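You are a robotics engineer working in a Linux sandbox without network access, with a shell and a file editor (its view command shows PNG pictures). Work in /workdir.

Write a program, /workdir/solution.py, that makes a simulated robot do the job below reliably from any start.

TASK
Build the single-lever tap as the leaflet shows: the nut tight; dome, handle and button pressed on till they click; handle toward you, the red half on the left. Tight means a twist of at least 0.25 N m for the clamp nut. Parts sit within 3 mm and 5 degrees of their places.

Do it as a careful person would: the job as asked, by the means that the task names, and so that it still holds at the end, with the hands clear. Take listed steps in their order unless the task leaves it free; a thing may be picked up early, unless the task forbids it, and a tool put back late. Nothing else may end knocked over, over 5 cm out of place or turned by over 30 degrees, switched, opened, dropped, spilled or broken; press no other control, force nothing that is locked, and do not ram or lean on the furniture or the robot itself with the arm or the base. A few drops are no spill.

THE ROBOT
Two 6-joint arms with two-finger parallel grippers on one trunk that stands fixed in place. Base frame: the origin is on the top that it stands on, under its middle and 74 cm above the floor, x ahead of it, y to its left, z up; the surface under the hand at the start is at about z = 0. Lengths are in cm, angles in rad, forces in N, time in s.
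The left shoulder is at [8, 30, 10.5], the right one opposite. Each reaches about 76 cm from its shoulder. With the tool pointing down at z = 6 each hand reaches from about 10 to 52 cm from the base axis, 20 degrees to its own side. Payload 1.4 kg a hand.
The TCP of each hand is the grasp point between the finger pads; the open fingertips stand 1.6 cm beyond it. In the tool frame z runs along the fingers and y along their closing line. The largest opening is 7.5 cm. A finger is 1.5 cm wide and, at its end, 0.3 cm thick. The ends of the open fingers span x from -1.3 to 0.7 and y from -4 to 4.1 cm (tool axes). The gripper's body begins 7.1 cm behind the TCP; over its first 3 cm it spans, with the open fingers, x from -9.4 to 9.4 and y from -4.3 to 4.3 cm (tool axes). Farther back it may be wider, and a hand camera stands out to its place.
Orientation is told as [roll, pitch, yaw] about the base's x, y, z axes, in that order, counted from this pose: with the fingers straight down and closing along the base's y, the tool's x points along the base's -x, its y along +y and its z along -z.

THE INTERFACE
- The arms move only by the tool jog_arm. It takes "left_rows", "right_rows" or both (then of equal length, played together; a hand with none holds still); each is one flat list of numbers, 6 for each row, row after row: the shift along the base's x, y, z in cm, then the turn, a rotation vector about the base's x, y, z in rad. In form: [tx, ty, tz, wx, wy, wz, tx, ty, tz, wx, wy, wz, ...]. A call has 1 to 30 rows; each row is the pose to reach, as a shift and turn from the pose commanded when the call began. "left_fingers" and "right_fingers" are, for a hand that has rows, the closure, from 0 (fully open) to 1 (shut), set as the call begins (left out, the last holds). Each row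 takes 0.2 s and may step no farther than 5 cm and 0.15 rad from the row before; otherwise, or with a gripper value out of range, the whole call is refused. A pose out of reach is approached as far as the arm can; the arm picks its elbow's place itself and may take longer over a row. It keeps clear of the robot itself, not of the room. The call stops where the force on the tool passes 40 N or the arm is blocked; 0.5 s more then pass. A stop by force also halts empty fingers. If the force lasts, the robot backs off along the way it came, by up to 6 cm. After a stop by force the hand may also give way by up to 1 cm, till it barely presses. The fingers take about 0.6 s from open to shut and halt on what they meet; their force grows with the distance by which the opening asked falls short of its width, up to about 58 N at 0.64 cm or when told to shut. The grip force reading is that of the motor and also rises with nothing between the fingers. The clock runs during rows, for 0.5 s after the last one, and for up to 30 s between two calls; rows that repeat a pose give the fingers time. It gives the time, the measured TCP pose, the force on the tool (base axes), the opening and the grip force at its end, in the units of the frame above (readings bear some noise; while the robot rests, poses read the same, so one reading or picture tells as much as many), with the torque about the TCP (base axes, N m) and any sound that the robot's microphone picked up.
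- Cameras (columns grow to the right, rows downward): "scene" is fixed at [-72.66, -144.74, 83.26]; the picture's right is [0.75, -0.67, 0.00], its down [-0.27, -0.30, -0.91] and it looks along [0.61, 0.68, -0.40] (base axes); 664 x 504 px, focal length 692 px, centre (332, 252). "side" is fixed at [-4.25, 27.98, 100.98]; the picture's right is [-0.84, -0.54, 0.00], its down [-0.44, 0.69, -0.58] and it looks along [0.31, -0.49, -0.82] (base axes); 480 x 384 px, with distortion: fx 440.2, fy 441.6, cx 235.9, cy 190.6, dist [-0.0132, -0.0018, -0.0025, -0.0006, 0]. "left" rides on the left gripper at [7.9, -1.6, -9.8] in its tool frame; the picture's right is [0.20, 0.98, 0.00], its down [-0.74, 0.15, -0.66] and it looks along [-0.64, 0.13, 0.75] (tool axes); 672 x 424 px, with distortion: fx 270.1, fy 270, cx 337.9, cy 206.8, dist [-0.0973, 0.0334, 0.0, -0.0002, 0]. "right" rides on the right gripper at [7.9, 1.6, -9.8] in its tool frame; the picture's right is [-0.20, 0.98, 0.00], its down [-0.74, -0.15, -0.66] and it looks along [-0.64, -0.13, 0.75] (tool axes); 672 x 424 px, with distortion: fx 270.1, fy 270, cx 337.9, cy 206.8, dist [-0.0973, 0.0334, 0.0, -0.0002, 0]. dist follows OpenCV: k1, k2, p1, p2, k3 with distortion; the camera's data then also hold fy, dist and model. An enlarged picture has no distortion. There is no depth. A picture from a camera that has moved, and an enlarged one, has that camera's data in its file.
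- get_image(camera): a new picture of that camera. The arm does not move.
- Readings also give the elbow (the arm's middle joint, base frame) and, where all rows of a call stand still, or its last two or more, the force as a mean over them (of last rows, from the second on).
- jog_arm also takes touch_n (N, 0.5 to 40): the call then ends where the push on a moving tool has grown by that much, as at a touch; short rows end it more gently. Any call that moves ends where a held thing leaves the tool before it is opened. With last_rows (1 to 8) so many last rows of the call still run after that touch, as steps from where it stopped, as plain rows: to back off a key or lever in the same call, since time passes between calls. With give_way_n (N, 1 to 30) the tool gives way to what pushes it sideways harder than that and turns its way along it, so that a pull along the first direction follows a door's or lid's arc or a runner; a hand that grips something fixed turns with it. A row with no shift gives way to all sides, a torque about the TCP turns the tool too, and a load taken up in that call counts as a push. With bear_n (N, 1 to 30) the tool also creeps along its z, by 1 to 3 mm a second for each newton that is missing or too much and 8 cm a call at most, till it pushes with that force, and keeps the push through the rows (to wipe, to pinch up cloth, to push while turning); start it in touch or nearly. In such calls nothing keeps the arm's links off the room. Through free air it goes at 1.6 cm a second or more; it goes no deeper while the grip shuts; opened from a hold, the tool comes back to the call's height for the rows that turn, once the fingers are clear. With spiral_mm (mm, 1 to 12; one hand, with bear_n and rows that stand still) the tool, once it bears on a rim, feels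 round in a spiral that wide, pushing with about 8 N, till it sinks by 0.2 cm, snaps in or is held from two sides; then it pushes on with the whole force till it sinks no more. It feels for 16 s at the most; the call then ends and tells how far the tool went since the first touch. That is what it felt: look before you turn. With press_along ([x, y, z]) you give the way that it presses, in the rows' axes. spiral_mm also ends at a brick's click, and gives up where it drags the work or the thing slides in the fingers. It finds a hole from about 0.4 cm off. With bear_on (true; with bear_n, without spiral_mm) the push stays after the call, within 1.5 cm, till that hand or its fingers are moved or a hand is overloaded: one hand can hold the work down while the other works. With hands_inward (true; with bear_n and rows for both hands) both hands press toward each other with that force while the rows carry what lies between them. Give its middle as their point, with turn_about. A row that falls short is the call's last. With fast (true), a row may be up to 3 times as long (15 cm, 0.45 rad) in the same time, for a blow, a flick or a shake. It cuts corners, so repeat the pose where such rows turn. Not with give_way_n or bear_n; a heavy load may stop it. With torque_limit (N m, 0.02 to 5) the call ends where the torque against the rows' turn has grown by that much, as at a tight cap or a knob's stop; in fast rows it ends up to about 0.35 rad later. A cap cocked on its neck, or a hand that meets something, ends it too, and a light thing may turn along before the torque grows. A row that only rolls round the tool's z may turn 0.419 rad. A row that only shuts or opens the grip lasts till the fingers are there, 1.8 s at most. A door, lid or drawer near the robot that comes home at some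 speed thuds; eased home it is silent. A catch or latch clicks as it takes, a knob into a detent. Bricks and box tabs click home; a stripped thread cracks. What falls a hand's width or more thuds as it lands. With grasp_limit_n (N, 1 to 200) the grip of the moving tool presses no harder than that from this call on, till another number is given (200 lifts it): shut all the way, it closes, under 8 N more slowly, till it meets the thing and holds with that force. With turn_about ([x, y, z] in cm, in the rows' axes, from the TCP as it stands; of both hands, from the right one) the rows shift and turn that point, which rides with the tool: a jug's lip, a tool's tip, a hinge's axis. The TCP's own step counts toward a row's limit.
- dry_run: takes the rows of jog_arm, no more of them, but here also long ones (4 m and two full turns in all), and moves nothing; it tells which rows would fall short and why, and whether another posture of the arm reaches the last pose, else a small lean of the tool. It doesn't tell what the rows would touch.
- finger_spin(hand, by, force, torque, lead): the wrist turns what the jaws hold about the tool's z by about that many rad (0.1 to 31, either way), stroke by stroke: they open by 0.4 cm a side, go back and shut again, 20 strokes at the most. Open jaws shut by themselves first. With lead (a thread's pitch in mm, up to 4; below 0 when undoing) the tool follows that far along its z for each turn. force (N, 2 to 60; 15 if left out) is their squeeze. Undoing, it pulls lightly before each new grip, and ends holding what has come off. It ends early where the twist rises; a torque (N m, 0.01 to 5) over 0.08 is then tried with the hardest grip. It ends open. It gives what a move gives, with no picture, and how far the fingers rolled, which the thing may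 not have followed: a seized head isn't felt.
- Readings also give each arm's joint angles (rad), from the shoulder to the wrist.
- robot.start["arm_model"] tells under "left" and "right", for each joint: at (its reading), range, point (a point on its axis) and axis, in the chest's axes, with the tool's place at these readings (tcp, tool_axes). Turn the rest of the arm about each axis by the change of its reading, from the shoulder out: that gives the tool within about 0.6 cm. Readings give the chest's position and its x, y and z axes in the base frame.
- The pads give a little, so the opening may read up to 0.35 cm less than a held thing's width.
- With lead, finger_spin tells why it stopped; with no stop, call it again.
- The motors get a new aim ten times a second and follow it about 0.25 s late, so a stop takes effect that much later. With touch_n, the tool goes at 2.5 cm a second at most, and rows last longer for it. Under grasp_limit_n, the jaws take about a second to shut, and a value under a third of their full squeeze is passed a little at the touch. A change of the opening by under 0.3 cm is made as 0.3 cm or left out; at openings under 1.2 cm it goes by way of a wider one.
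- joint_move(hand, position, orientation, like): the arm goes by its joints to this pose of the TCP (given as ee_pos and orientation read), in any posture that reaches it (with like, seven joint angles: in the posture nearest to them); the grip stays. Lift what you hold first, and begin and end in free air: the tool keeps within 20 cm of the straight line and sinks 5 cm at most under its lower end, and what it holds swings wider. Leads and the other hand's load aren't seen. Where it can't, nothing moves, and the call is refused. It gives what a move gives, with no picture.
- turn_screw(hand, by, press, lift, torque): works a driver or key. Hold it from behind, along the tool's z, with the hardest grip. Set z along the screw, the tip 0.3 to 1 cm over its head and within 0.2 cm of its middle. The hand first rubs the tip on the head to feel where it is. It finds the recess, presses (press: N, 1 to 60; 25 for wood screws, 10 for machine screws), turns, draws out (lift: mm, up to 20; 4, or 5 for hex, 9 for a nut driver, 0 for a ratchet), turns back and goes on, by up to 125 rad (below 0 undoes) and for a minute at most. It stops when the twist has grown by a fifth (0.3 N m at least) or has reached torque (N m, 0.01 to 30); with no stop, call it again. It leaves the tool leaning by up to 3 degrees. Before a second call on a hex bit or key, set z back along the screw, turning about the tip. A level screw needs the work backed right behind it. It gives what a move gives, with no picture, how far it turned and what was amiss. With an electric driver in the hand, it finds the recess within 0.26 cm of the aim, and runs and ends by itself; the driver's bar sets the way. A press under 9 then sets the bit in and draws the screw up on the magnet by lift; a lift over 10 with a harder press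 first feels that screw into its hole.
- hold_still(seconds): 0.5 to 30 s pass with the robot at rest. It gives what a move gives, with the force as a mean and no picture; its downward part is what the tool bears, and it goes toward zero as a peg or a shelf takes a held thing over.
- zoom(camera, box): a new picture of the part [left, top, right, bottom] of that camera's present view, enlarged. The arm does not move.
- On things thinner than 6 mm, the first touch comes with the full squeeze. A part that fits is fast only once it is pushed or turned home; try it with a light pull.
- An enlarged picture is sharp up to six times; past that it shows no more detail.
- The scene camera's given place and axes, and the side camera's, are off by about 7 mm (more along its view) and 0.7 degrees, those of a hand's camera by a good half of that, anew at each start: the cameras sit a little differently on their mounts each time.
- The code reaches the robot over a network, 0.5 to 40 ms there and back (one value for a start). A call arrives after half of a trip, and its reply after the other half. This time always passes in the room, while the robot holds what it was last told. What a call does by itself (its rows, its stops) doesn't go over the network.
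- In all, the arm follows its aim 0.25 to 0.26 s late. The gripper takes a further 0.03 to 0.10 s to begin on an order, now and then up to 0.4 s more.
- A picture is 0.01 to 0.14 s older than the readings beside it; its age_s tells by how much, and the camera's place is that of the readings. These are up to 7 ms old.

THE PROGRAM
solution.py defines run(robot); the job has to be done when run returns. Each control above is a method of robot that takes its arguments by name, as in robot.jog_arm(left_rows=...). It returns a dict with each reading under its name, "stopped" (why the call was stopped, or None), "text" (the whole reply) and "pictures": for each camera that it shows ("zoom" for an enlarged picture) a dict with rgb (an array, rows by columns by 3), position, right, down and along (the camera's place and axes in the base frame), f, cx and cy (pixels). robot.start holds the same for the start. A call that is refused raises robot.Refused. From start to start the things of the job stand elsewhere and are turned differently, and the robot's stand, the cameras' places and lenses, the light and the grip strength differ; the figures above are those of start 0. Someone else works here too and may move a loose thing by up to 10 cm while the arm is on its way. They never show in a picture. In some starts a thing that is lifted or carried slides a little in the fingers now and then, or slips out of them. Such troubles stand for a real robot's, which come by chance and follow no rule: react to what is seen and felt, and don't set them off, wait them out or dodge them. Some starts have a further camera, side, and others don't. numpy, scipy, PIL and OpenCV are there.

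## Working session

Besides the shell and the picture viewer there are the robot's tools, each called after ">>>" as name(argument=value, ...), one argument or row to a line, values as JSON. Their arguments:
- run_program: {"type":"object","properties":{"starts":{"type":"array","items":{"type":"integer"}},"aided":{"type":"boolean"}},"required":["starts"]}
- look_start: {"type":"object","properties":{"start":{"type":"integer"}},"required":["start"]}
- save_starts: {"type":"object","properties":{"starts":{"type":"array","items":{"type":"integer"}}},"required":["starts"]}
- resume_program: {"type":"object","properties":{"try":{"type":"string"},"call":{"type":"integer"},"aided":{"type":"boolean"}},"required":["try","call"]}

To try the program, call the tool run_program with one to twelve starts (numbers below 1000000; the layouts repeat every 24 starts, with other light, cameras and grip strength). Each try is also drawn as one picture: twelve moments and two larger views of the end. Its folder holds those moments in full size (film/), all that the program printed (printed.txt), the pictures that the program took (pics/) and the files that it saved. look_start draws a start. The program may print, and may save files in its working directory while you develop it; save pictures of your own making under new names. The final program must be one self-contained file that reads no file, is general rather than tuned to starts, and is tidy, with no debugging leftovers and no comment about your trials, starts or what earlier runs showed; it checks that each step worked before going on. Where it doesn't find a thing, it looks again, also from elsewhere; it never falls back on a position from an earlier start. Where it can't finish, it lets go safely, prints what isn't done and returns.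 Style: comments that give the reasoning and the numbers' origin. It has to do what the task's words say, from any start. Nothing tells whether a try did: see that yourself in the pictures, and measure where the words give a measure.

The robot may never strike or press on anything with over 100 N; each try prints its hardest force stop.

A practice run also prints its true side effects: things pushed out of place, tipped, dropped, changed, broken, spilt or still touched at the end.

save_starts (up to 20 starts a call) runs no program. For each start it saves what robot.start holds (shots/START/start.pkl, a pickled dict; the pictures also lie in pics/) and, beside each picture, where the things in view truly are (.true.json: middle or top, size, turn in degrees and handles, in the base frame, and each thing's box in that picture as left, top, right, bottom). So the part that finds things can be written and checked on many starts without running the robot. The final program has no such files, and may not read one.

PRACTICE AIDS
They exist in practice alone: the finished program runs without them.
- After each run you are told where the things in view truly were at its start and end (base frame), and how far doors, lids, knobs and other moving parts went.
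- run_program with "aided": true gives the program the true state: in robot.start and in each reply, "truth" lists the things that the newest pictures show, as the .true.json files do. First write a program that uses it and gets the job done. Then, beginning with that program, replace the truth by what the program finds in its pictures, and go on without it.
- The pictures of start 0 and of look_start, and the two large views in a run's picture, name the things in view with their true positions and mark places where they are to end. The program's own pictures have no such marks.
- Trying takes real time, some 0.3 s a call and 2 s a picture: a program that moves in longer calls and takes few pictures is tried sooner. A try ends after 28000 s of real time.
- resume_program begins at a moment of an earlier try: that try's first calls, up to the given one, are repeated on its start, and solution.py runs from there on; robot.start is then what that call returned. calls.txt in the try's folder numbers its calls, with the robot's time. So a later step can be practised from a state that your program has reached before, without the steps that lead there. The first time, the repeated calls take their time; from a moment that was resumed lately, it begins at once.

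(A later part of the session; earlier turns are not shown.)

```bash
cd /workdir; cat src/m_steps.py src/z_run.py src/i_find.py
```

```text
# ------------------------------------------------------------------ the steps
def recover(cell):
    """Empties the hands after a setback, and notes where the part has got to."""
    for arm in cell.arms:
        if arm.held is None:
            continue
        thing, T = arm.held, arm.true_pose() @ arm.in_hand
        on_tap, lost = inv(cell.tap) @ T, arm.opening < arm.held_width - 0.8
        # No loose part lies within the tap's board.
        over_tap = norm(on_tap[:2, 3]) < 5
        if lost:
            arm.load = 0.0
            arm.take_up_load()
        if over_tap and on_tap[2, 3] < PARTS[thing.kind].entry - 0.3:
            arm.line(arm.true_pose())
            let_go(cell, arm, flat_pose(0, 0, on_tap[2, 3], yaw_of(on_tap)))
        elif lost:
            arm.held, thing.quality, thing.blur = None, 0.0, 5.0
            thing.T = flat_pose(T[0, 3], T[1, 3], 0, yaw_of(T)) @ SET_DOWN[thing.kind][0]
            if over_tap:
                cell.stack[thing] = flat_pose(0, 0, PARTS[thing.kind].entry, yaw_of(on_tap))
            arm.line(shifted(arm.true_pose(), 2 * UP))
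        else:
            if over_tap:
                arm.line(shifted(arm.true_pose(), max(stack_top(cell) + 1.5 - T[2, 3], 0) * UP))
            look_in_hand(cell, arm)
            put_down(cell, arm)


def look_at_tap(cell, step, guesses):
    """Measures a part on the tap with the hand that is nearer, from up to three places."""
    arm = min(cell.arms, key=lambda a: norm(a.true_pose()[:2, 3] - cell.tap[:2, 3]) + norm(a.kin.base - cell.tap[:2, 3]))
    for attempt in range(3):
        if (go_to_view(cell, arm, step.thing, arm.read_angles(), 2.0 * attempt + 0.5 * step.setbacks)
                and inspect(cell, arm, step.thing, guesses)):
            return True
    return False


def sits_home(cell, step):
    """Looks whether a part is down and level. The task allows 3 mm and 5 degrees."""
    thing = step.thing
    yaw = yaw_of(cell.stack[thing])
    guesses = [shifted(step.home(yaw), rise * UP) for rise in np.arange(0, step.part.entry - step.seat + 0.5, 0.7)]
    if not look_at_tap(cell, step, guesses) and not thing.sure:
        # It fell over the tap, but not onto it.
        del cell.stack[thing]
        return False
    T = cell.stack[thing]
    if T[2, 3] > step.seat + 0.27 or tilt_of(inv(step.home(yaw_of(T))) @ T) > 0.08:
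        return False
    cell.stack[thing], thing.quality = step.home(yaw_of(T)), 1.0
    return True


def swivel(cell, step, yaw):
    plan = take(cell, lambda: plan_on_tap(cell, step, step.home(yaw), swivel=True), 0.5 * step.setbacks)
    Fitting(cell, step, plan).swivel()


def straighten(cell, step):
    """Looks whether the spout or the handle points to the front, within half of what the task allows,
    and swivels it there if not."""
    yaw = yaw_of(cell.stack[step.thing])
    if not look_at_tap(cell, step, [step.home(yaw + turn) for turn in np.arange(-20, 21) * 0.03]):
        raise Setback(f"the {step.kind} doesn't show on the tap")
    yaw = yaw_of(cell.stack[step.thing])
    cell.stack[step.thing] = step.home(yaw)
    if abs(yaw) > 0.044:
        swivel(cell, step, 0.0)
    return abs(yaw) <= 0.044


def best_plan(cell, step):
    """The cheapest way onto the tap for any part of the step's kind; looks for one if none is known."""
    things = [thing for thing in cell.things if thing.kind == step.kind and thing not in cell.stack]
    if all(thing.quality < 0.5 for thing in things):
        survey(cell, [min(things, key=lambda thing: thing.T is None)], 12)
    plans = [plan_fitting(cell, thing, step) for thing in things if thing.quality >= 0.5]
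    if not plans:
        raise Setback(f"the {step.kind} isn't to be found")
    return min(plans, key=lambda plan: plan.cost)


def make_room(cell, step):
    """Swivels the spout aside where it makes a part hard to get at."""
    spout, plan = cell.step_for("spout"), best_plan(cell, step)
    if spout.thing not in cell.stack or plan.cost < 4.5:
        return
    now, gains = cell.stack[spout.thing], {}
    for yaw in (0.0, -0.45, 0.45, -0.9, 0.9):
        if plan_on_tap(cell, spout, spout.home(yaw), swivel=True).cost < math.inf:
            cell.stack[spout.thing] = spout.home(yaw)
            gains[yaw] = min(plan.cost, 50) - plan_fitting(cell, plan.thing, step).cost - abs(yaw)
            cell.stack[spout.thing] = now
    if max(gains.values(), default=0) > 1.5:
        swivel(cell, spout, max(gains, key=gains.get))


def advance(cell, step):
    """Brings a step one move nearer to its end; tells whether it is done."""
    # The button turns with the handle, so it goes on in line with that.
    yaw = yaw_of(cell.stack[cell.step_for("handle").thing]) if step.kind == "button" else 0.0
    if step.thing in cell.stack:
        if sits_home(cell, step) and step.secured:
            return True
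        if step.thing in cell.stack:
            target = step.home(yaw if step.part.keyed else yaw_of(cell.stack[step.thing]))
            fitting = Fitting(cell, step, take(cell, lambda: plan_on_tap(cell, step, target, swivel=False),
                                               0.5 * step.setbacks))
            if fitting.height > step.halt + 0.25:
                fitting.slide_on(fitting.height)
            fitting.finish()
        return False
    make_room(cell, step)
    plan = take(cell, lambda: best_plan(cell, step), 0.5 * step.setbacks)
    step.thing = plan.thing
    lift(cell, plan.arm)
    if plan.final:
        plan.target = flat_pose(0, 0, 0, yaw) @ plan.target
        fitting = Fitting(cell, step, plan)
        fitting.approach()
        fitting.slide_on(step.part.entry)
        fitting.finish()
    else:
        put_down(cell, plan.arm, plan.target)
    return False


def persist(cell, step, action):
    """Repeats an action till it reports success, and mends what goes wrong on the way."""
    step.setbacks = 0
    for _ in range(14):
        try:
            recover(cell)
            if action(cell, step):
                return True
        except Setback as setback:
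            print(f"{step.kind}: {setback}")
            step.setbacks += 1
            if step.setbacks == 8:
                break
    return False
def build(cell):
    """Does the job; gives what isn't done."""
    wake_up(cell)
    survey(cell, cell.things, 12)
    if not cell.tap_found or not cell.leaflet.sure:
        return ["the tap's body or the leaflet, which tells its front, wasn't found; nothing is built"]
    spout, handle = cell.step_for("spout"), cell.step_for("handle")
    for number, step in enumerate(cell.steps):
        if step is handle:
            # Later the lever is in the way of a hand that swivels the spout.
            persist(cell, spout, straighten)
        if not persist(cell, step, advance):
            return [f"the {later.kind} isn't fitted" for later in cell.steps[number:]]
        if step is handle:
            persist(cell, handle, straighten)
    return [f"the {step.kind} doesn't point to the front" for step in (spout, handle)
            if not persist(cell, step, straighten)]


def withdraw(cell):
    """Puts down whatever is still held, and takes both hands away from the work."""
    for _ in range(3):
        try:
            recover(cell)
            for arm in cell.arms:
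                park(arm)
            return
        except Setback as setback:
            print(f"withdrawing: {setback}")


def run(robot):
    cell = Cell(robot)
    try:
        undone = build(cell)
    except Setback as setback:
        undone = [f"the work couldn't begin: {setback}"]
    withdraw(cell)
    print("Not done: " + "; ".join(undone) + "." if undone else "The tap is built.")
# -------------------------------------------------------------- finding things
# What things stand on; these two are never explained away.
TABLE, BOARD = PAPER + 1, PAPER + 2
# How each kind comes to rest, apart from its turn about the upright. The spout sits on its peg,
# stands on its hub and its nose, or lies on either side.
RESTS = {kind: [np.eye(4)] for kind in SOLIDS}
RESTS["glide ring"] = [pose(p=(0, 0, 1.6))]
RESTS["spout"] = [pose(p=(0, 0, 1.2)), pose(rot([0, 0.35, 0]), (0, 0, 0.94))] + [
    pose(rot([side * math.pi / 2, 0, 0]) @ rot([0, 0, -0.1 * side]), (0, 0, 2.75)) for side in (1, -1)]
USUAL = {kind: len(rests) for kind, rests in RESTS.items()}
# The further rests are tried only for a thing that has gone from its place.
RESTS["glide ring"].append(np.eye(4))
# The rests in which a part may be put down on the bare table.
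SET_DOWN = {kind: [np.eye(4)] for kind in PARTS}
SET_DOWN["spout"] = RESTS["spout"][1:4]
ROUND = ("base ring", "glide ring", "nut", "dome")
# Things that look the same after half a turn.
TWOFOLD = ("tap", "ribbed board")


def rest_of(kind, T):
    return int(np.argmin([norm((T - rest)[2] * (1, 1, 1, 0.2)) for rest in RESTS[kind]]))


def levelled(kind, T):
    """The pose without the height and tilt that a fit's errors gave it."""
    rest = RESTS[kind][rest_of(kind, T)]
    return flat_pose(T[0, 3], T[1, 3], 0, yaw_of(T @ inv(rest))) @ rest


def at_rest(kind, T):
    """The spout may lie on other things, so its height and tilt are kept."""
    return T if kind == "spout" else levelled(kind, T)


def ramp(x, none, full):
    return np.clip((x - none) / (full - none), 0, 1)


def colour_maps(view):
    """For each material how much each pixel looks like it, 0 to 1.

    The measures are log(red/green) and log(blue/green); the limits lie between the clusters that
    the materials form in them. The teal table serves as the reference for cast and brightness.
    """
    red, green, blue = np.log(view.smooth + 8).transpose(2, 0, 1)
    u, v = red - green, blue - green
    teal = (u < -0.2) & (np.abs(v - 0.04) < 0.15)
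    cast, level = (np.median(v[teal]) - 0.04, np.median(green[teal])) if teal.sum() > 500 else (0, 4.7)
    u, v, light = u + cast, v - cast, green - level
    yellow = -v - 1.7 * u
    maps = {TABLE: ramp(u, -0.07, -0.15) * ramp(np.abs(v - 0.04), 0.2, 0.12),
            BLUE: ramp(v, 0.18, 0.3), RED: ramp(u + np.minimum(v, 0), 0.15, 0.3),
            BRASS: ramp(yellow, 0.06, 0.18) * ramp(v, -0.12, -0.22),
            WOOD: ramp(v, -0.07, -0.15) * ramp(u, 0, 0.05) * ramp(yellow, 0.25, 0.12)}
    coloured = np.maximum.reduce([maps[m] for m in (BLUE, RED, BRASS, WOOD)])
    maps[CHROME] = (1 - maps[TABLE]) * (1 - 0.8 * coloured)
    maps[WHITE] = (1 - maps[TABLE]) * (1 - coloured) * ramp(light, 0.1, 0.45)
    maps[YELLOW], maps[BOARD] = np.maximum(maps[BRASS], maps[WOOD]), maps[WOOD]
    return maps


def silhouette(view, bodies, grow):
    """The pixels that (shape, pose in the camera's axes) bodies cover, and `grow` more round them."""
    mask = np.zeros(view.rgb.shape[:2], np.uint8)
    for shape, A in bodies:
        corners = apply(A, shape.vertices)[shape.quads]
        for quad in np.round(view.pixels(corners[corners[..., 2].min(1) > 0.5])).astype(np.int32):
            cv2.fillConvexPoly(mask, quad, 1)
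    return cv2.dilate(mask, np.ones((2 * grow + 1,) * 2)) > 0


def spread_out(points, count):
    """`count` of the points, each taken as far as may be from those before it."""
    chosen, far = [], np.full(len(points), np.inf)
    for _ in range(count):
        chosen.append(points[far.argmax()])
        far = np.minimum(far, np.linalg.norm(points - chosen[-1], axis=1))
    return np.array(chosen)


_templates = {}


def template(kind, rest):
    """Groups (material, points): the thing's own materials, then a band of the ground round it.

    A point of the surface lies within the outline from every side, so one template serves all
    views. Of chrome only the top counts, for its sides mirror the table. A point of the band has
    two heights: the thing may hide its foot or its top, but never both.
    """
    if (kind, rest) not in _templates:
        shape, T = shape_of(kind, 24), RESTS[kind][rest]
        P, face = shape.surface_points(math.sqrt(shape.areas.sum() / 3000))
        P, material, up = apply(T, P), shape.material[face], shape.normals[face] @ T[2, :3]
        shown = (up > np.where(np.isin(material, (CHROME, WOOD)), 0.5, -0.5)) & ~np.isin(material, (BLACK, YELLOW))
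        tree = cKDTree(P[:, :2])
        # Of a board, only what is clear of the things that stand on it.
        covered = np.array([P[column, 2].max() for column in tree.query_ball_point(P[:, :2], 0.35)]) > P[:, 2] + 0.3
        shown &= ~(covered & (material == WOOD))
        # A lever, a tube or a peg is a group of its own, so that it can't be missing unnoticed.
        key = 2 * material + (face >= shape.main_faces)
        keys = np.unique(key[shown])
        groups = [(k // 2, spread_out(P[shown & (key == k)], 40 // len(keys))[:, None]) for k in keys]
        band = 0.6 + 0.06 * shape.radius
        x, y = (np.arange(P[:, k].min() - 2 * band, P[:, k].max() + 2 * band, band / 3) for k in (0, 1))
        around = np.stack(np.meshgrid(x, y), -1).reshape(-1, 2)
        around = spread_out(around[np.abs(tree.query(around)[0] - band) < band / 4], 32)
        heights = [P[column, 2] for column in tree.query_ball_point(around, 2 * band)]
        pairs = np.array([[(*p, z.min()), (*p, z.max())] for p, z in zip(around, heights)])
        groups.append((BOARD if (kind, rest) == ("glide ring", 0) else TABLE, pairs))
        _templates[kind, rest] = groups
    return _templates[kind, rest]


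def borne_out(groups, evidence_at):
    """For each group of a template how well the evidence bears it out, 0 to 1; what is hidden gives 0.5."""
    means = np.array([sum(functools.reduce(np.maximum, [evidence_at(material, p) for p in pair]) for pair in points)
                      / len(points) for material, points in groups])
    return np.maximum(0.5 + 0.5 * means, 0)


class Sight:
    """What one picture says about the table's top: evidence for each material, from -1 to 1.

    Pixels that the robot hides, or that a known thing explains, say 0.
    """
    RANGE = 85.0

    def __init__(self, view):
        self.view, maps = view, colour_maps(view)
        free = ~silhouette(view, view.blockers, 3)
        self.evidence = {m: ((2 * p - 1) * free).astype(np.float32) for m, p in maps.items()}
        # Teal things in the room are small beside the table.
        teal = cv2.morphologyEx(((maps[TABLE] > 0.5) & free).astype(np.uint8), cv2.MORPH_OPEN, np.ones((5, 5)))
        _, labels, stats, _ = cv2.connectedComponentsWithStats(teal)
        areas = np.r_[0, stats[1:, cv2.CC_STAT_AREA]]
        v, u = np.nonzero((areas > max(0.1 * areas.max(), 500))[labels][::3, ::3])
        self.table_pixels = 3 * np.stack([u, v], 1).astype(np.int32)
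        # Beyond the table's outline the walls look like chrome and the floor like wood.
        over = np.zeros(free.shape, np.uint8)
        if len(u):
            cv2.fillConvexPoly(over, cv2.convexHull(self.table_pixels), 1)
        for m in (CHROME, WHITE, WOOD, RED):
            self.evidence[m] = np.where(over, self.evidence[m], np.minimum(self.evidence[m], 0))

    def table_points(self):
        P = self.view.on_level(self.table_pixels, 0)
        return P[np.linalg.norm(P - self.view.eye, axis=1) < self.RANGE, :2]

    def explain(self, shape, T):
        """Takes a found thing out of the evidence for its own materials."""
        body, own = (shape, inv(self.view.T) @ T), set(shape.material)
        mask, pale = silhouette(self.view, [body], 2), {CHROME, WHITE}
        for m, evidence in self.evidence.items():
            if m in (TABLE, BOARD):
                evidence[mask] = np.maximum(evidence[mask], 0.3)
            elif m in own or PAPER in own or m in pale and own & pale:
                evidence[mask] = np.minimum(evidence[mask], 0)
        self.view.blockers.append(body)

    def explained(self):
        return [(shape, self.view.T @ A) for shape, A in self.view.blockers[2:]]

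    def agreement(self, kind, T):
        rest = rest_of(kind, T)
        T = T @ inv(RESTS[kind][rest])

        def evidence_at(material, point):
            uv = self.view.project(apply(T, point))
            return self.evidence[material][round(uv[1]), round(uv[0])] if self.view.inside(uv, 0) else 0.0
        shares = borne_out(template(kind, rest), evidence_at)
        return math.sqrt(shares.mean() * shares.min())

    def candidates(self, kind, rest, count):
        """The likeliest poses of a kind on the table."""
        view, shape, points = self.view, shape_of(kind, 24), self.table_points()
        if len(points) < 50:
            return []
        step = 0.3 if shape.radius < 2 else 0.5 if shape.radius < 8 else 0.7
        hull = cv2.convexHull(points.astype(np.float32))[:, 0]
        lo, hi = hull.min(0) - 4, hull.max(0) + 4
        nx, ny = ((hi - lo) / step).astype(int)
        pad = int(2.2 * shape.radius / step) + 8
        allowed = cv2.fillConvexPoly(np.zeros((ny, nx), np.uint8), np.round((hull - lo) / step).astype(np.int32), 1)
        allowed = cv2.dilate(allowed, np.ones((int(8 / step),) * 2))
        K = np.array([[view.f, 0, view.centre[0]], [0, view.f, view.centre[1]], [0, 0, 1]])
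        A, levels = inv(view.T), {}

        def from_above(material, cell):
            """For each place on the grid the evidence at a point that lies `cell` steps off it."""
            i, j, h = cell
            if (material, h) not in levels:
                H = K @ np.c_[A[:3, :2] * step, apply(A, np.append(lo - pad * step, h * step))]
                levels[material, h] = cv2.warpPerspective(self.evidence[material], H, (nx + 2 * pad, ny + 2 * pad),
                                                          flags=cv2.INTER_LINEAR | cv2.WARP_INVERSE_MAP)
            return levels[material, h][pad + j:pad + j + ny, pad + i:pad + i + nx]

        turns = 1 if kind in ROUND else 12 if shape.radius < 5 else 48
        yaws = np.arange(turns // (1 + (kind in TWOFOLD))) * 2 * math.pi / turns
        groups = template(kind, rest)
        votes = allowed * np.array([
            borne_out([(m, np.round(points @ rot([0, 0, yaw]).T / step).astype(int).tolist()) for m, points in groups],
                      from_above).prod(0) for yaw in yaws]) ** (1 / len(groups))
        found, apart = [], int(max(2.5, 0.25 * shape.radius) / step)
        for _ in range(count):
            k, j, i = np.unravel_index(votes.argmax(), votes.shape)
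            if votes[k, j, i] < 0.55:
                break
            found.append(flat_pose(*(lo + step * np.array([i, j])), 0, yaws[k]) @ RESTS[kind][rest])
            votes[:, max(j - apart, 0):j + apart + 1, max(i - apart, 0):i + apart + 1] = 0
        return found


# Where the leaflet's title and twelve drawings darken the paper, in squares of 1.5 cm.
PRINT = np.array([[".+#".index(c) for c in row] for row in """
    .+###############+..........
    .++++++++++++++++...........
    ....+.......++.....++....++.
    ....##....++....++.....++...
    ...+##+...##...++#+...+##...
    .######.+###+..+###+..+##+..
    ..+###++++#+++++##+++.+#++..
    .......++++++++++++++...+...
    .......+.....+.....+#.....+.
    ..........+.................
    ...++.....+.....##.....##...
    ...##.....++....+#.....##...
    ...++....+++....+#.....#+...
    .......+.....+..+....++++...
    .......+.....+...#....+##+..
    ...+............+#....####..
    ..........+.....+#+...+##+..
    ...++..........#####........
    ..++#+...+++....+##+........
    """.split()], np.float32)


def match_print(view, planes):
    """Lays a picture onto leaning planes, and slides the leaflet's print over each; gives the best Fit.

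    The print may slide 30 cm sideways, and 4.5 cm up or down to make up for the camera's error of pitch.
    """
    (rows, columns), up, sideways = PRINT.shape, 3, 20
    i, j = np.mgrid[-up:rows + up, -sideways:columns + sideways]
    grid = apply(SHEET, np.stack([0 * i, 1.5 * j - 20.25, 28.95 - 1.5 * i], -1))
    uv = np.concatenate([view.project(apply(T, grid)) for T in planes]).astype(np.float32)
    # Brass, wood and grey all are darkest in blue.
    ink = -np.log(cv2.GaussianBlur(view.smooth[..., 2], (0, 0), 2) + 8)
    free = (~silhouette(view, view.blockers, 5)).astype(np.float32)
    ink, free = (cv2.remap(layer, uv, None, cv2.INTER_NEAREST) for layer in (ink - ink.mean(), free))
    # A normalised correlation over the squares that show.
    n, p, pp, k, kp, kk = (cv2.matchTemplate(free * ink ** a, PRINT ** b, cv2.TM_CCORR)
                           for a, b in ((0, 0), (0, 1), (0, 2), (1, 0), (1, 1), (2, 0)))
    match = (n * kp - k * p) / np.sqrt(np.maximum((n * pp - p * p) * (n * kk - k * k), 1))
    match *= np.sqrt(np.clip(n / (0.4 * PRINT.size), 0, 1)) * (np.arange(len(n)) % len(i) <= 2 * up)[:, None]
    row, column = np.unravel_index(match.argmax(), match.shape)
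    slid = SHEET[:3, :3] @ (0, 1.5 * (column - sideways), 1.5 * (up - row % len(i)))
    return Fit(planes[row // len(i)] @ pose(p=slid), float(match.max()))
```

```bash
cd /workdir; cat src/j_survey.py exp/dev.py exp/full.py
```

```text
# ------------------------------------------------------------- looking around
# Large things first: once they are explained, their pieces can't pass for small ones.
STAGES = [("tap",), ("peg board", "ribbed board"), ("spout",), ("glide ring",),
          ("base ring", "nut", "dome", "handle", "cartridge", "button")]


def freedom_of(kind, shift=1.5):
    """How far a thing may be from its guessed rest; the spout may lie on other things."""
    if kind == "spout":
        return spread((shift, shift, 0.6), 0.08, 0.12)
    return spread((shift, shift, 0.03), 0.004, 0.15)


def rated(sight, kind, fit, share=0.75):
    """Gives a fit its quality: mainly from its edges, less for wrong colours or if less than `share` of it shows."""
    # Wood before wood and chrome that mirrors the table leave some edges faint even in a right fit.
    edges = fit.score / {"ribbed board": 0.85, "dome": 0.92, "spout": 0.92}.get(kind, 1) * min(fit.count / 40, 1)
    fit.kind, fit.colour = kind, sight.agreement(kind, fit.T)
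    colours = ramp(fit.colour, 0.35, 0.5) * (0.8 + 0.2 * ramp(fit.colour, 0.5, 0.8))
    fit.quality = edges * min(fit.share / share, 1) * colours - 0.004 * fit.surprise
    if norm(fit.T[:3, 3] - sight.view.eye) > 65:
        # From so far a tube or a rib is a few pixels, and a nearer look may overrule this one.
        fit.quality = min(fit.quality, Thing.SURE - 0.03)
    return fit


def variants(kind, T, freedom):
    """Poses near T from which a fit would not get to each other by itself."""
    if kind == "tap":
        return [T @ flat_pose(0, 0, 0, a) for a in np.arange(12) * math.pi / 12]
    if kind == "spout":
        # The tube is striped by what it mirrors, so its turn is tried in steps of 0.5 cm at the nose.
        slopes = np.arange(-2, 3) * 0.05 if freedom[3, 3] > 0.05 ** 2 else [0]
        return [nudged(T, np.r_[0, 0, 0, slope * unit(np.cross(UP, T[:3, 0])) + turn * UP])
                for slope in slopes for turn in np.arange(-4, 5) * 0.03]
    return [T]


def offers(cell, arm, sight, kind, rests):
    """The two best fits of a kind in a whole picture, or three where two are to be found."""
    fits = [rated(sight, kind, refine([sight.view], shape_of(kind, 24), T, cell.doubt(arm, T, freedom_of(kind)),
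                                      (10, 7, 5, 3, 2)))
            for rest in range(rests) for T in sight.candidates(kind, rest, 3)]
    fits = [fit for fit in fits if fit.quality * ramp(fit.colour, 0.1, 0.7) > (0.3 if kind == "tap" else 0.42)]
    return sorted(fits, key=lambda fit: -fit.quality * fit.colour)[:2 + (kind == "glide ring")]


def colour_match(view, maps, shape, T):
    """The sum of the evidence (-1 to 1) at the shown points of a shape's painted faces, and their number."""
    P, face = shape.surface_points(shape.radius / 22)
    A = inv(view.T) @ T
    C, material = apply(A, P), shape.material[face]
    shown = shape.facing(inv(A)[:3, 3])[face] & np.isin(material, (BRASS, WOOD, BLUE, RED, YELLOW))
    shown &= view.inside(view.pixels(C))
    shown[shown] = ~view.hidden(C[shown], [(shape, A), *view.blockers])
    u, v = np.round(view.pixels(C[shown])).astype(int).T
    # The cartridge's rib is small and all that tells its turn, so it counts threefold.
    return sum((2 * maps[m][v, u] - 1)[material[shown] == m].sum() * (3 if m == YELLOW else 1)
               for m in set(material[shown])), len(u)


def examine(cell, arm, kind, T, others, freedom):
    """Fits a thing in an enlarged picture. Colours tell how the cartridge and the button are turned.

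    The cartridge's stem is square, so with its rib hidden a `rival` turn may fit as well as the one at T.
    """
    shape = shape_of(kind)
    view = arm.look(apply(T, shape.middle), shape.radius + 1.5)
    view.blockers += [(other, inv(view.T) @ B) for other, B in others]
    fit = search(view, shape, variants(kind, T, freedom), cell.doubt(arm, T, freedom), keep=3)
    fits = [fit]
    if kind in ("cartridge", "button"):
        maps, turns = colour_maps(view), [flat_pose(0, 0, 0, a) for a in np.arange(36) * math.pi / 18]
        match = np.array([total - count for total, count in
                          (colour_match(view, maps, shape_of(kind, 24), fit.T @ turn) for turn in turns)])
        likely = [turns[k] for k in np.argsort(-match)[:16] if match[k] >= match.max() - 12]
        fits = [refine([view], shape, fit.T @ turn, cell.doubt(arm, T @ turn, freedom), (10, 7, 5, 3, 2),
                       prior=T @ turn) for turn in likely]
    fit = max(fits, key=lambda f: f.score - 0.08 * (norm(gap(f.T, T)[3:]) > 0.6))
    fit.rival = any(f.score > fit.score - 0.08 and norm(gap(f.T, fit.T)[3:]) > 0.6 for f in fits)
    fit.view = view
    return fit


def blur(cell, arm, T):
    """By how many cm the arm's errors may misplace a thing at T beside the tap: twice their deviation."""
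    return 2 * math.sqrt(cell.doubt(arm, T, 0, cell.tap_found).diagonal()[:3].max())


def read_leaflet(cell, arm, sight):
    """The leaflet stands behind the tap and faces whoever works here: that gives the tap's front.
    The wall is behind the leaflet, and the tap's board is clamped square to it."""
    leaflet, view, shape = cell.leaflet, sight.view, shape_of("leaflet", 24)
    if not leaflet.sure or blur(cell, arm, leaflet.T) < leaflet.blur - 0.3:
        planes = [cell.tap @ flat_pose(0, 0, 0, side + turn) @ pose(p=(-back, 0, 0))
                  for side in (0, math.pi)[:2 - leaflet.sure] for turn in np.arange(-4, 5) * 0.05
                  for back in np.arange(8, 44, 1.5)]
        match = match_print(view, planes)
        standing, freedom = at_rest("leaflet", match.T), freedom_of("leaflet", 3)
        fit = refine([view], shape, match.T, cell.doubt(arm, standing, freedom), (8, 6, 4, 3, 2), prior=standing)
        # The print alone matches by 0.5 to 0.9, anything else by less than 0.45 and without the edges.
        if match.score + 0.2 * fit.score > 0.58 + 0.2 * leaflet.sure:
            leaflet.T = at_rest("leaflet", cell.learn(arm, view, fit, freedom) if fit.score > 0.7 else fit.T)
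            leaflet.quality, leaflet.blur = 1.0, blur(cell, arm, leaflet.T) + 2 * (1 - fit.score)
            cell.calibration.x[-1] += math.pi * (cell.tap[:3, 0] @ leaflet.T[:3, 0] < 0)
            # Its stand is 19.3 cm deep; cable ducts stand out from the wall some 3 cm farther.
            rear = apply(inv(cell.tap) @ leaflet.T, [(-19.3, -21, 0), (-19.3, 21, 0)])[:, 0].min()
            cell.walls = [cuboid((rear - 100, -200, -10), (rear + 3, 200, 200), cell.tap)]
    if leaflet.sure:
        sight.explain(shape, leaflet.T)


def check_known(cell, arm, sight):
    """Explains the things that are where they were; one whose place is bare counts as lost."""
    view = sight.view
    if cell.tap_found:
        shape, others = cell.tap_shapes()
        fit = search(view, shape, [cell.tap], cell.doubt(arm, cell.tap, CLAMPED, True), others)
        total, count = colour_match(view, colour_maps(view), shape, fit.T)
        if fit.score > 0.6 and fit.count > 80 and fit.surprise < 30 and total > 0.3 * count > 25:
            cell.learn(arm, view, fit, CLAMPED, True)
        for body in [(shape, cell.tap), *others]:
            sight.explain(*body)
        read_leaflet(cell, arm, sight)
    for thing in sorted(cell.loose(cell.leaflet), key=lambda t: -shape_of(t.kind, 24).radius):
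        shape = shape_of(thing.kind, 24)
        middle = apply(inv(view.T) @ thing.T, shape.middle)
        if not thing.sure or not view.inside(view.pixels(middle), -view.f * shape.radius / max(middle[2], 5)):
            continue
        doubt = cell.doubt(arm, thing.T, freedom_of(thing.kind, max(thing.blur, 0.6)))
        # A corner is enough to tell how near a known board is to its neighbours.
        fit = rated(sight, thing.kind, search(view, shape, [thing.T], doubt, keep=1), 0.75 if thing.kind in PARTS else 0.15)
        now = blur(cell, arm, thing.T)
        if fit.quality > 0.5:
            sight.explain(shape, fit.T)
            if fit.quality > Thing.SURE and now < thing.blur + 0.2 and norm(middle) < 25 + 4 * shape.radius:
                thing.T, thing.blur = at_rest(thing.kind, fit.T), now
        elif norm(middle) < 45 and now < 2 and sight.agreement(thing.kind, thing.T) < 0.3:
            thing.quality = 0.0
        else:
            sight.explain(shape, thing.T)


def scan(cell, arm, thorough=False):
    """Takes a picture where the arm stands, and places all that it shows of the missing things."""
    sight = Sight(arm.look())
    check_known(cell, arm, sight)
    for stage in STAGES:
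        missing = [thing for thing in cell.things if not thing.sure and thing.kind in stage]
        rests = {t.kind: len(RESTS[t.kind]) if thorough or t.T is not None and not t.quality else USUAL[t.kind]
                 for t in missing}
        if stage == ("tap",) and not cell.tap_found:
            rests = {"tap": 1}
        before, others = sight.view.T, sight.explained()
        fits = [rated(sight, kind, examine(cell, arm, kind, at_rest(kind, offer.T), others, freedom_of(kind)))
                for kind in rests for offer in offers(cell, arm, sight, kind, rests[kind])]
        for fit in sorted(fits, key=lambda fit: -fit.quality):
            T = sight.view.T @ inv(before) @ fit.T
            same = [t for t in cell.loose() if t.kind == fit.kind and norm(gap(t.T, T)[:3]) < 3.5]
            thing = min((t for t in same or missing if t in missing and t.kind == fit.kind),
                        key=lambda t: t.quality, default=None)
            sure = fit.quality >= Thing.SURE
            if thing is None:
                wanted = fit.kind == "tap" and sure and not cell.tap_found
            else:
                wanted = sure or fit.quality > 0.5 and all(norm(T[:3, 3] - p) > 4 for p in thing.refuted)
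            if not wanted or sight.agreement(fit.kind, T) < 0.8 * fit.colour:
                continue
            if sure and sight.view.T is before and stage in STAGES[:2]:
                T = cell.learn(arm, fit.view, fit, freedom_of(fit.kind))
                sight.view.T = fit.view.T
            if thing is None:
                cell.calibration.set_tap(arm, T)
                cell.tap_found = True
            else:
                missing.remove(thing)
                if fit.quality > thing.quality:
                    thing.T, thing.quality, thing.blur = at_rest(fit.kind, T), fit.quality, blur(cell, arm, T)
            sight.explain(shape_of(fit.kind, 24), T)
            if thing is None:
                read_leaflet(cell, arm, sight)
    return sight.view


def stance(arm, heading, out, height, lean):
    q = arm.kin.inverse(tool_pose((arm.kin.base[0] + out, arm.kin.base[1], height), 0, lean))[0]
    return np.r_[heading, q[1:]]


def outlooks(cell, arm, centre):
    """Postures to look from. Till the wall is known the arm stays drawn in and turns only inward."""
    headings = np.arange(-2.1 if cell.walls else 0, 2.5, 0.3)
    qs = [stance(arm, h, *s) for h in headings for s in ((17, 21.5, 0.33), (16, 16.8, 0.05))]
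    if cell.walls:
        bearing = math.atan2(*(centre[:2] - arm.kin.base)[::-1])
        for turn, back in itertools.product((-1.2, -0.6, 0, 0.6, 1.2), (0, 10, 20)):
            place = flat_pose(*centre[:2], 20, bearing + turn) @ pose(p=(-back, 0, 0))
            q, margin = arm.kin.inverse(tool_pose(place[:3, 3], bearing + turn, 0.1))
            qs += [q] * int(margin > 0.05)
    qs = np.array(qs)
    return qs[room(arm, qs, hand_balls(0), cell.space(arm)) > 2.5]


def shown_by(arm, q, spots, space):
    """How well the camera shows each spot from a posture, 0 to 1.

    The shut fingers hide a wedge, and what stands in the space hides what lies behind it.
    """
    camera = arm.true_pose(q) @ arm.mount
    C = apply(inv(camera), spots)
    x, y = (C[:, :2] / np.maximum(C[:, 2:], 1)).T
    shown = (np.abs(x) < 1.1) & (np.abs(y) < 0.66) & (np.abs(x) > 0.08 + 0.6 * (y + 0.05)) | (
        (np.abs(x) < 0.5) & (y > -0.66) & (y < -0.25))
    sight_lines = spots[shown, None] + unit(camera[:3, 3] - spots[shown])[:, None] * np.arange(3, 19, 3)[:, None]
    shown[shown] = space.distance(sight_lines).min(1) > 1
    return shown * ramp(np.linalg.norm(C, axis=1), 85, 30)


def survey(cell, wanted, tries):
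    """Looks from wherever most of the unseen table shows, till the wanted things are found."""
    spots = np.stack(np.meshgrid(np.arange(-18, 90, 4.0), np.arange(-90, 91, 4.0), [1.0]), -1).reshape(-1, 3)
    unseen, used = np.ones(len(spots)), []
    for count in range(tries):
        # What lies partly under something else never scores well, so the bar sinks as the search goes on.
        missing = [thing for thing in wanted if thing.quality < max(0.64 - 0.02 * max(count - 2, 0), 0.5)]
        if cell.tap_found and not missing:
            break
        gone = [thing.T[:3, 3] for thing in missing if thing.T is not None]
        # The parts lie round the tap; a moved or dropped one lies near where it was.
        centre, reach = (gone[0], 12) if gone else (cell.tap[:3, 3], 28) if cell.tap_found else ((35, 0, 0), 50)
        worth = unseen / (1 + (np.linalg.norm(spots - centre, axis=1) / (reach + 3 * count)) ** 4)
        worth *= Space(cell.walls).distance(spots) > 0 if cell.walls else 1
        space = cell.space(but=missing[0] if gone else None)
        choices = [((worth * shown_by(arm, q, spots, space)).sum() / (1 + 0.2 * norm(q - arm.read_angles())), arm, q)
                   for arm in cell.arms if arm.held is None for q in outlooks(cell, arm, centre)
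                   if not any(arm is a and norm(q - p) < 0.1 for a, p in used)]
        if not choices:
            break
        _, arm, q = max(choices, key=lambda choice: choice[0])
        used.append((arm, q))
        try:
            travel(arm, q, opening=0)
        except Setback:
            continue
        view = scan(cell, arm, thorough=count >= 8)
        C = apply(inv(view.T), spots)
        C[:, 2] = np.maximum(C[:, 2], 1)
        unseen *= 1 - 0.8 * shown_by(arm, q, spots, space) * ~view.hidden(C, view.blockers)


def wake_up(cell):
    """Draws both hands up and in without turning the arms, which is safe whatever stands about."""
    for arm in cell.arms:
        if arm.fit_mount(cell.robot.start["pictures"][arm.name]) < 0.6:
            arm.fit_mount(cell.call("get_image", camera=arm.name)["pictures"][arm.name])
        up = arm.kin.inverse(shifted(arm.read_pose(), (-1.5, 0, 4)))[0]
        arm.run(path_through(arm, [arm.aim, up, tucked(arm, up[0])], 3.2)[0], opening=0)
    for arm in cell.arms:
        scan(cell, arm)
import pickle, os, time, sys, json, glob
np.set_printoptions(precision=2,suppress=True,linewidth=200)
START=int(os.getcwd().split('start')[-1].split('_')[0]) if 'start' in os.getcwd() else 0
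_out=open('out.txt','w'); _S={'n':0,'k':0,'cell':None}
def say(*a):
    c=_S['cell']; print('[%d %.0fs]'%(_S['n'],c.readings['clock'] if c else 0),*a,file=_out,flush=True)
def g6(d): return np.r_[d[:3],np.degrees(d[3:])].round(2)
_call=Cell.call
def call(self,name,**k):
    _S['cell']=self; r=_call(self,name,**k); _S['n']+=1
    if 'truth' in r: _S['truth']=r['truth']
    extra=[l for l in r['text'].splitlines() if not l.startswith(('left_','right_','chest','clock','left joints','right joints'))]
    if extra and name not in('zoom','get_image'): say('  TEXT',name,' | '.join(extra)[:300])
    return r
Cell.call=call
def overlay(view,bodies,tag):
    im=view.rgb.copy()
    for sh,T in bodies:
        e=view.edge_points(sh,T,4)
        for (u,v) in e['uv']:
            im[int(v+.5),int(u+.5)]=(255,0,255)
    _S['k']+=1; cv2.imwrite('o%03d_%03d_%s.jpg'%(_S['k'],_S['n'],tag),im[...,::-1],[cv2.IMWRITE_JPEG_QUALITY,92])
def logged(name,show):
    f=globals()[name]
    def g(*a,**k):
        r=f(*a,**k); show(r,*a,**k); return r
    globals()[name]=g
def keep(view,sh,f,name,text=''):
    say('   fit',name,'score %.2f n %d surprise %.0f'%(f.score,f.count,f.surprise),g6(gap(f.T,f.prior)),text,'o%d'%(_S['k']+1))
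    overlay(view,[(sh,f.T)],name.replace(' ',''))
def miss(kind,T):
    c=lambda T: apply(T,(7.6,0,4.5)) if kind=='spout' else apply(T,(7,0,0)) if kind=='peg board' else T[:3,3]
    L=[true_pose_of(t) for t in saved_truth(START) if KINDS[t['name']]==kind]
    if not L: return 0,0
    B=min(L,key=lambda B:norm(c(B)-c(T)))
    if kind=='spout' and abs(B[2,2])<.5: return norm((c(B)-c(T))[:2]),math.degrees(tilt_of(T)-tilt_of(B))
    return norm((c(B)-c(T))[:2]),math.degrees(wrap(math.atan2(T[1,0],T[0,0])-math.atan2(B[1,0],B[0,0])))
_search=search; _S['quiet']=0
def search(view,shape,poses,covariance,others=(),keep_=2,**k):
    f=_search(view,shape,poses,covariance,others,k.get('keep',keep_))
    if not _S['quiet']: keep(view,shape,f,next((k[0] for k,s in _shapes.items() if s is shape),'tap'))
    return f
def quiet(name):
    f=globals()[name]
    def g(*a,**k):
        _S['quiet']+=1
        try: return f(*a,**k)
        finally: _S['quiet']-=1
    globals()[name]=g
quiet('examine'); quiet('check_known')
logged('rated',lambda f,sight,kind,fit,*a: hasattr(f,'view') and keep(f.view,shape_of(kind),f,kind,'col %.2f share %.2f EX q %.2f range %.0f off %.1f yaw %.0f'%(f.colour,f.share,f.quality,norm(f.T[:3,3]-f.view.eye),*miss(kind,f.T))))
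logged('offers',lambda r,cell,arm,sight,kind,rests: r and say('   offers',kind,['%.2f/%.2f off %.0f'%(f.quality,f.colour,miss(kind,f.T)[0]) for f in r]))
def _known(r,cell,arm,sight): _S['sight']=sight
logged('check_known',_known)
def _scan(r,cell,arm,*a,**k):
    v=_S['sight'].view; b=v.blockers; v.blockers=b[:2]
    overlay(v,[(sh,v.T@A) for sh,A in b[2:]],'scan')
    say('SCAN',arm.name,arm.read_angles(),'missing',[t.kind for t in cell.things if not t.sure],'o%d'%_S['k'])
logged('scan',_scan)
KINDS={'base ring':'base ring','glide ring':'glide ring','tap spout':'spout','tap cartridge':'cartridge','clamp nut':'nut','dome cover':'dome','tap handle':'handle','red and blue button':'button','single-lever tap leaflet':'leaflet','peg board':'peg board','ribbed board':'ribbed board'}
def true_pose_of(t):
    k=KINDS[t['name']]; c=np.array(t['centre']); yaw=math.radians(t['yaw'])
    if k=='leaflet': return flat_pose(c[0],c[1],0,yaw)@flat_pose(0,-9.65,0,-math.pi/2)
    if k=='peg board': return flat_pose(c[0],c[1],0,yaw)@flat_pose(7,0,0,math.pi)
    if k=='ribbed board': return flat_pose(c[0],c[1],0,yaw)
    R=rot([0,0,yaw-math.pi/2])
    if k=='spout':
        R=R@rot([0,math.radians(t['tilt']),0]); return pose(R,c-R@[7.6,0,4.5])
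    if k=='handle': c=c-R@[3.1,0,0]
    return pose(R,(c[0],c[1],t['foot_top_z'][0]))
def saved_truth(s):
    T={}
    for f in glob.glob(f'/workdir/shots/{s%24}/pics/*.true.json'):
        for t in json.load(open(f))['things']: T[(t['name'],tuple(t['centre']))]=t
    return list(T.values())
def show_truth(name=''):
    for t in _S.get('truth',[]):
        if name in t['name']: say('   TRUE',t['name'],t['centre'],'yaw',t['yaw'],'tilt',t['tilt'],t['foot_top_z'])
import io
class _P(pickle.Pickler):
    def persistent_id(self,o):
        if isinstance(o,type) and globals().get(o.__name__) is o: return ('cls',o.__name__)
        if o is _S.get('robot'): return ('robot',)
class _U(pickle.Unpickler):
    def persistent_load(self,p): return globals()[p[1]] if p[0]=='cls' else _S['robot']
def checkpoint(tag,state):
    with open('ck_%s.pkl'%tag,'wb') as f: _P(f).dump((state,_S['n'],_S['cell'].readings['clock']))
    say('CHECKPOINT',tag,'call',_S['n'])
def resumed(robot):
    """the state of the checkpoint named in /workdir/resume.txt, if this is a resumed try"""
    _S['robot']=robot
    if robot.start.get('clock',1)==0: return None
    state,_S['n'],clock=_U(open('/workdir/'+open('/workdir/resume.txt').read().strip(),'rb')).load()
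    return state
def wrap_method(cls,name,after):
    f=getattr(cls,name)
    def g(self,*a,**k):
        r=f(self,*a,**k); after(r,self,*a,**k); return r
    setattr(cls,name,g)
def announced(name,text):
    f=globals()[name]
    def g(*a,**k):
        say(name.upper(),text(*a,**k)); return f(*a,**k)
    globals()[name]=g
TRUE_NAME={v:k for k,v in KINDS.items()}
def truth(kind): show_truth(TRUE_NAME[kind])
def plan_text(p):
    return '%s %s cost %.1f %s lean %.2f open %.1f at %s target %s'%(p.thing.kind,p.arm.name,p.cost,'final' if p.final else 'VIA',tilt_of(-p.grasp),p.opening,p.thing.T[:2,3],np.r_[p.target[:3,3],yaw_of(p.target)])
logged('best_plan',lambda r,*a: say('plan',plan_text(r)))
announced('grip',lambda cell,plan: plan_text(plan))
logged('grip',lambda r,cell,plan: say('gripped',r,plan.arm.opening,plan.arm.reading('grasp_force'),plan.arm.read_angles(),g6(gap(inv(plan.arm.in_hand),plan.grasp)) if r else ''))
logged('locate',lambda r,cell,arm,thing,whole: (say('located',thing.kind,'off %.2f'%r,cell.pose_of(thing)[:3,3]),truth(thing.kind)))
logged('inspect',lambda r,cell,arm,thing,*a: (say('inspected',thing.kind,r,g6(gap(cell.stack[thing],np.eye(4)))),truth(thing.kind)))
logged('examine',lambda f,cell,arm,kind,*a: sys._getframe(2).f_code.co_name=='locate' and keep(f.view,shape_of(kind),f,kind,'LOCATE'))
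logged('look_in_hand',lambda r,cell,arm: truth(arm.held.kind))
announced('put_down',lambda cell,arm,*wish: arm.held.kind)
announced('let_go',lambda cell,arm,on_tap=None: '%s %s'%(arm.held.kind,(arm.true_pose()@arm.in_hand)[:3,3]))
announced('swivel',lambda cell,step,yaw: '%s %.2f'%(step.kind,yaw))
announced('survey',lambda cell,wanted,tries: [t.kind for t in wanted][:2])
logged('go_to_view',lambda r,cell,arm,thing,*a: say('view',thing.kind,arm.name,arm.true_pose()[:3,3],'lean %.2f'%tilt_of(-arm.true_pose())))
wrap_method(Arm,'steady',lambda r,self,*a: say('  steady',g6(r)))
def fstate(self):
    return 'z %.2f %s F %s M %s op %.2f'%(self.height,g6(gap(self.place,self.goal(self.height)))[[0,1,3,4,5]],self.arm.reading('ft_force'),self.arm.reading('wrist_torque'),self.arm.opening)
wrap_method(Fitting,'see',lambda r,self,*a,**k: say('  see',fstate(self)))
wrap_method(Fitting,'play',lambda r,self,h,f=0,t=0,**k: say('  play to %.2f F %.0f turn %.2f:'%(np.ravel(h)[-1],np.ravel(f)[-1],np.ravel(t)[-1]),fstate(self)))
for _n in ('approach','slide_on','press','tighten','swivel'):
    def _w(n):
        f=getattr(Fitting,n)
        def g(self,*a):
            say(n.upper(),self.step.kind,*a); f(self,*a); say('done',n,self.step.secured); truth(self.step.kind)
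        setattr(Fitting,n,g)
    _w(_n)
_init=Setback.__init__
def _sb(self,*a): _init(self,*a); say('SETBACK',*a)
Setback.__init__=_sb
_persist=persist; _S['p']=0; _S['skip']=0
def persist(cell,step,action):
    _S['p']+=1
    if _S['p']<_S['skip']: return True
    checkpoint('p%d'%_S['p'],dict(cell=cell,p=_S['p']))
    say('=====',action.__name__,step.kind); r=_persist(cell,step,action); say('RESULT',action.__name__,step.kind,r,'setbacks',step.setbacks,'cpu %.0f'%time.process_time()); return r
_run=run
def run(robot):
    global Cell,wake_up,survey
    st=resumed(robot)
    if st:
        cell=_S['cell']=st['cell']; cell.readings=robot.start; _S['skip']=st['p']; real=survey
        def first(*a):
            global survey
            survey=real
        wake_up=lambda cell: None; survey=first
        undone=build(cell); withdraw(cell); print(undone)
    else: _run(robot)
    say('END')
def snap(arm,tag,radius=16):
    cell=arm.cell; ims=[]
    for cam in ('scene','side'):
        p=cell.robot.start['pictures'].get(cam) if cam in cell.robot.start['pictures'] else None
        if p is None: continue
        C=np.array([p['right'],p['down'],p['along']])@(arm.true_pose()[:3,3]+4*UP-p['position'])
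        ims.append(cell.call('zoom',camera=cam,box=zoom_box(p,C,radius))['pictures']['zoom']['rgb'])
    ims.append(cell.call('get_image',camera=arm.name)['pictures'][arm.name]['rgb'])
    _S['k']+=1; cv2.imwrite('o%03d_%03d_snap%s.jpg'%(_S['k'],_S['n'],tag),np.hstack([cv2.resize(i,(i.shape[1]*424//i.shape[0],424)) for i in ims])[...,::-1])
    say('SNAP',tag,'o%d'%_S['k'],arm.read_angles(),'F',arm.reading('ft_force'),'M',arm.reading('wrist_torque'))
wrap_method(Arm,'steady',lambda r,self,T,*a: r[2]>.45 and self.held is None and self.true_pose()[2,3]<4 and snap(self,'blocked'))

_steady=Arm.steady
def _weigh(self,T,speed=4.0):
    r=_steady(self,T,speed)
    if self.held is not None:
        with open('weigh.txt','a') as f: print(json.dumps(dict(n=_S['n'],kind=self.held.kind,arm=self.name,load=self.load,aim=self.aim.tolist(),read=self.read_angles().tolist(),sent=self.kin.inverse(self.sent)[0].tolist(),in_hand=self.in_hand.tolist(),F=self.reading('ft_force'),M=self.reading('wrist_torque'))),file=f)
    return r
Arm.steady=_weigh
```

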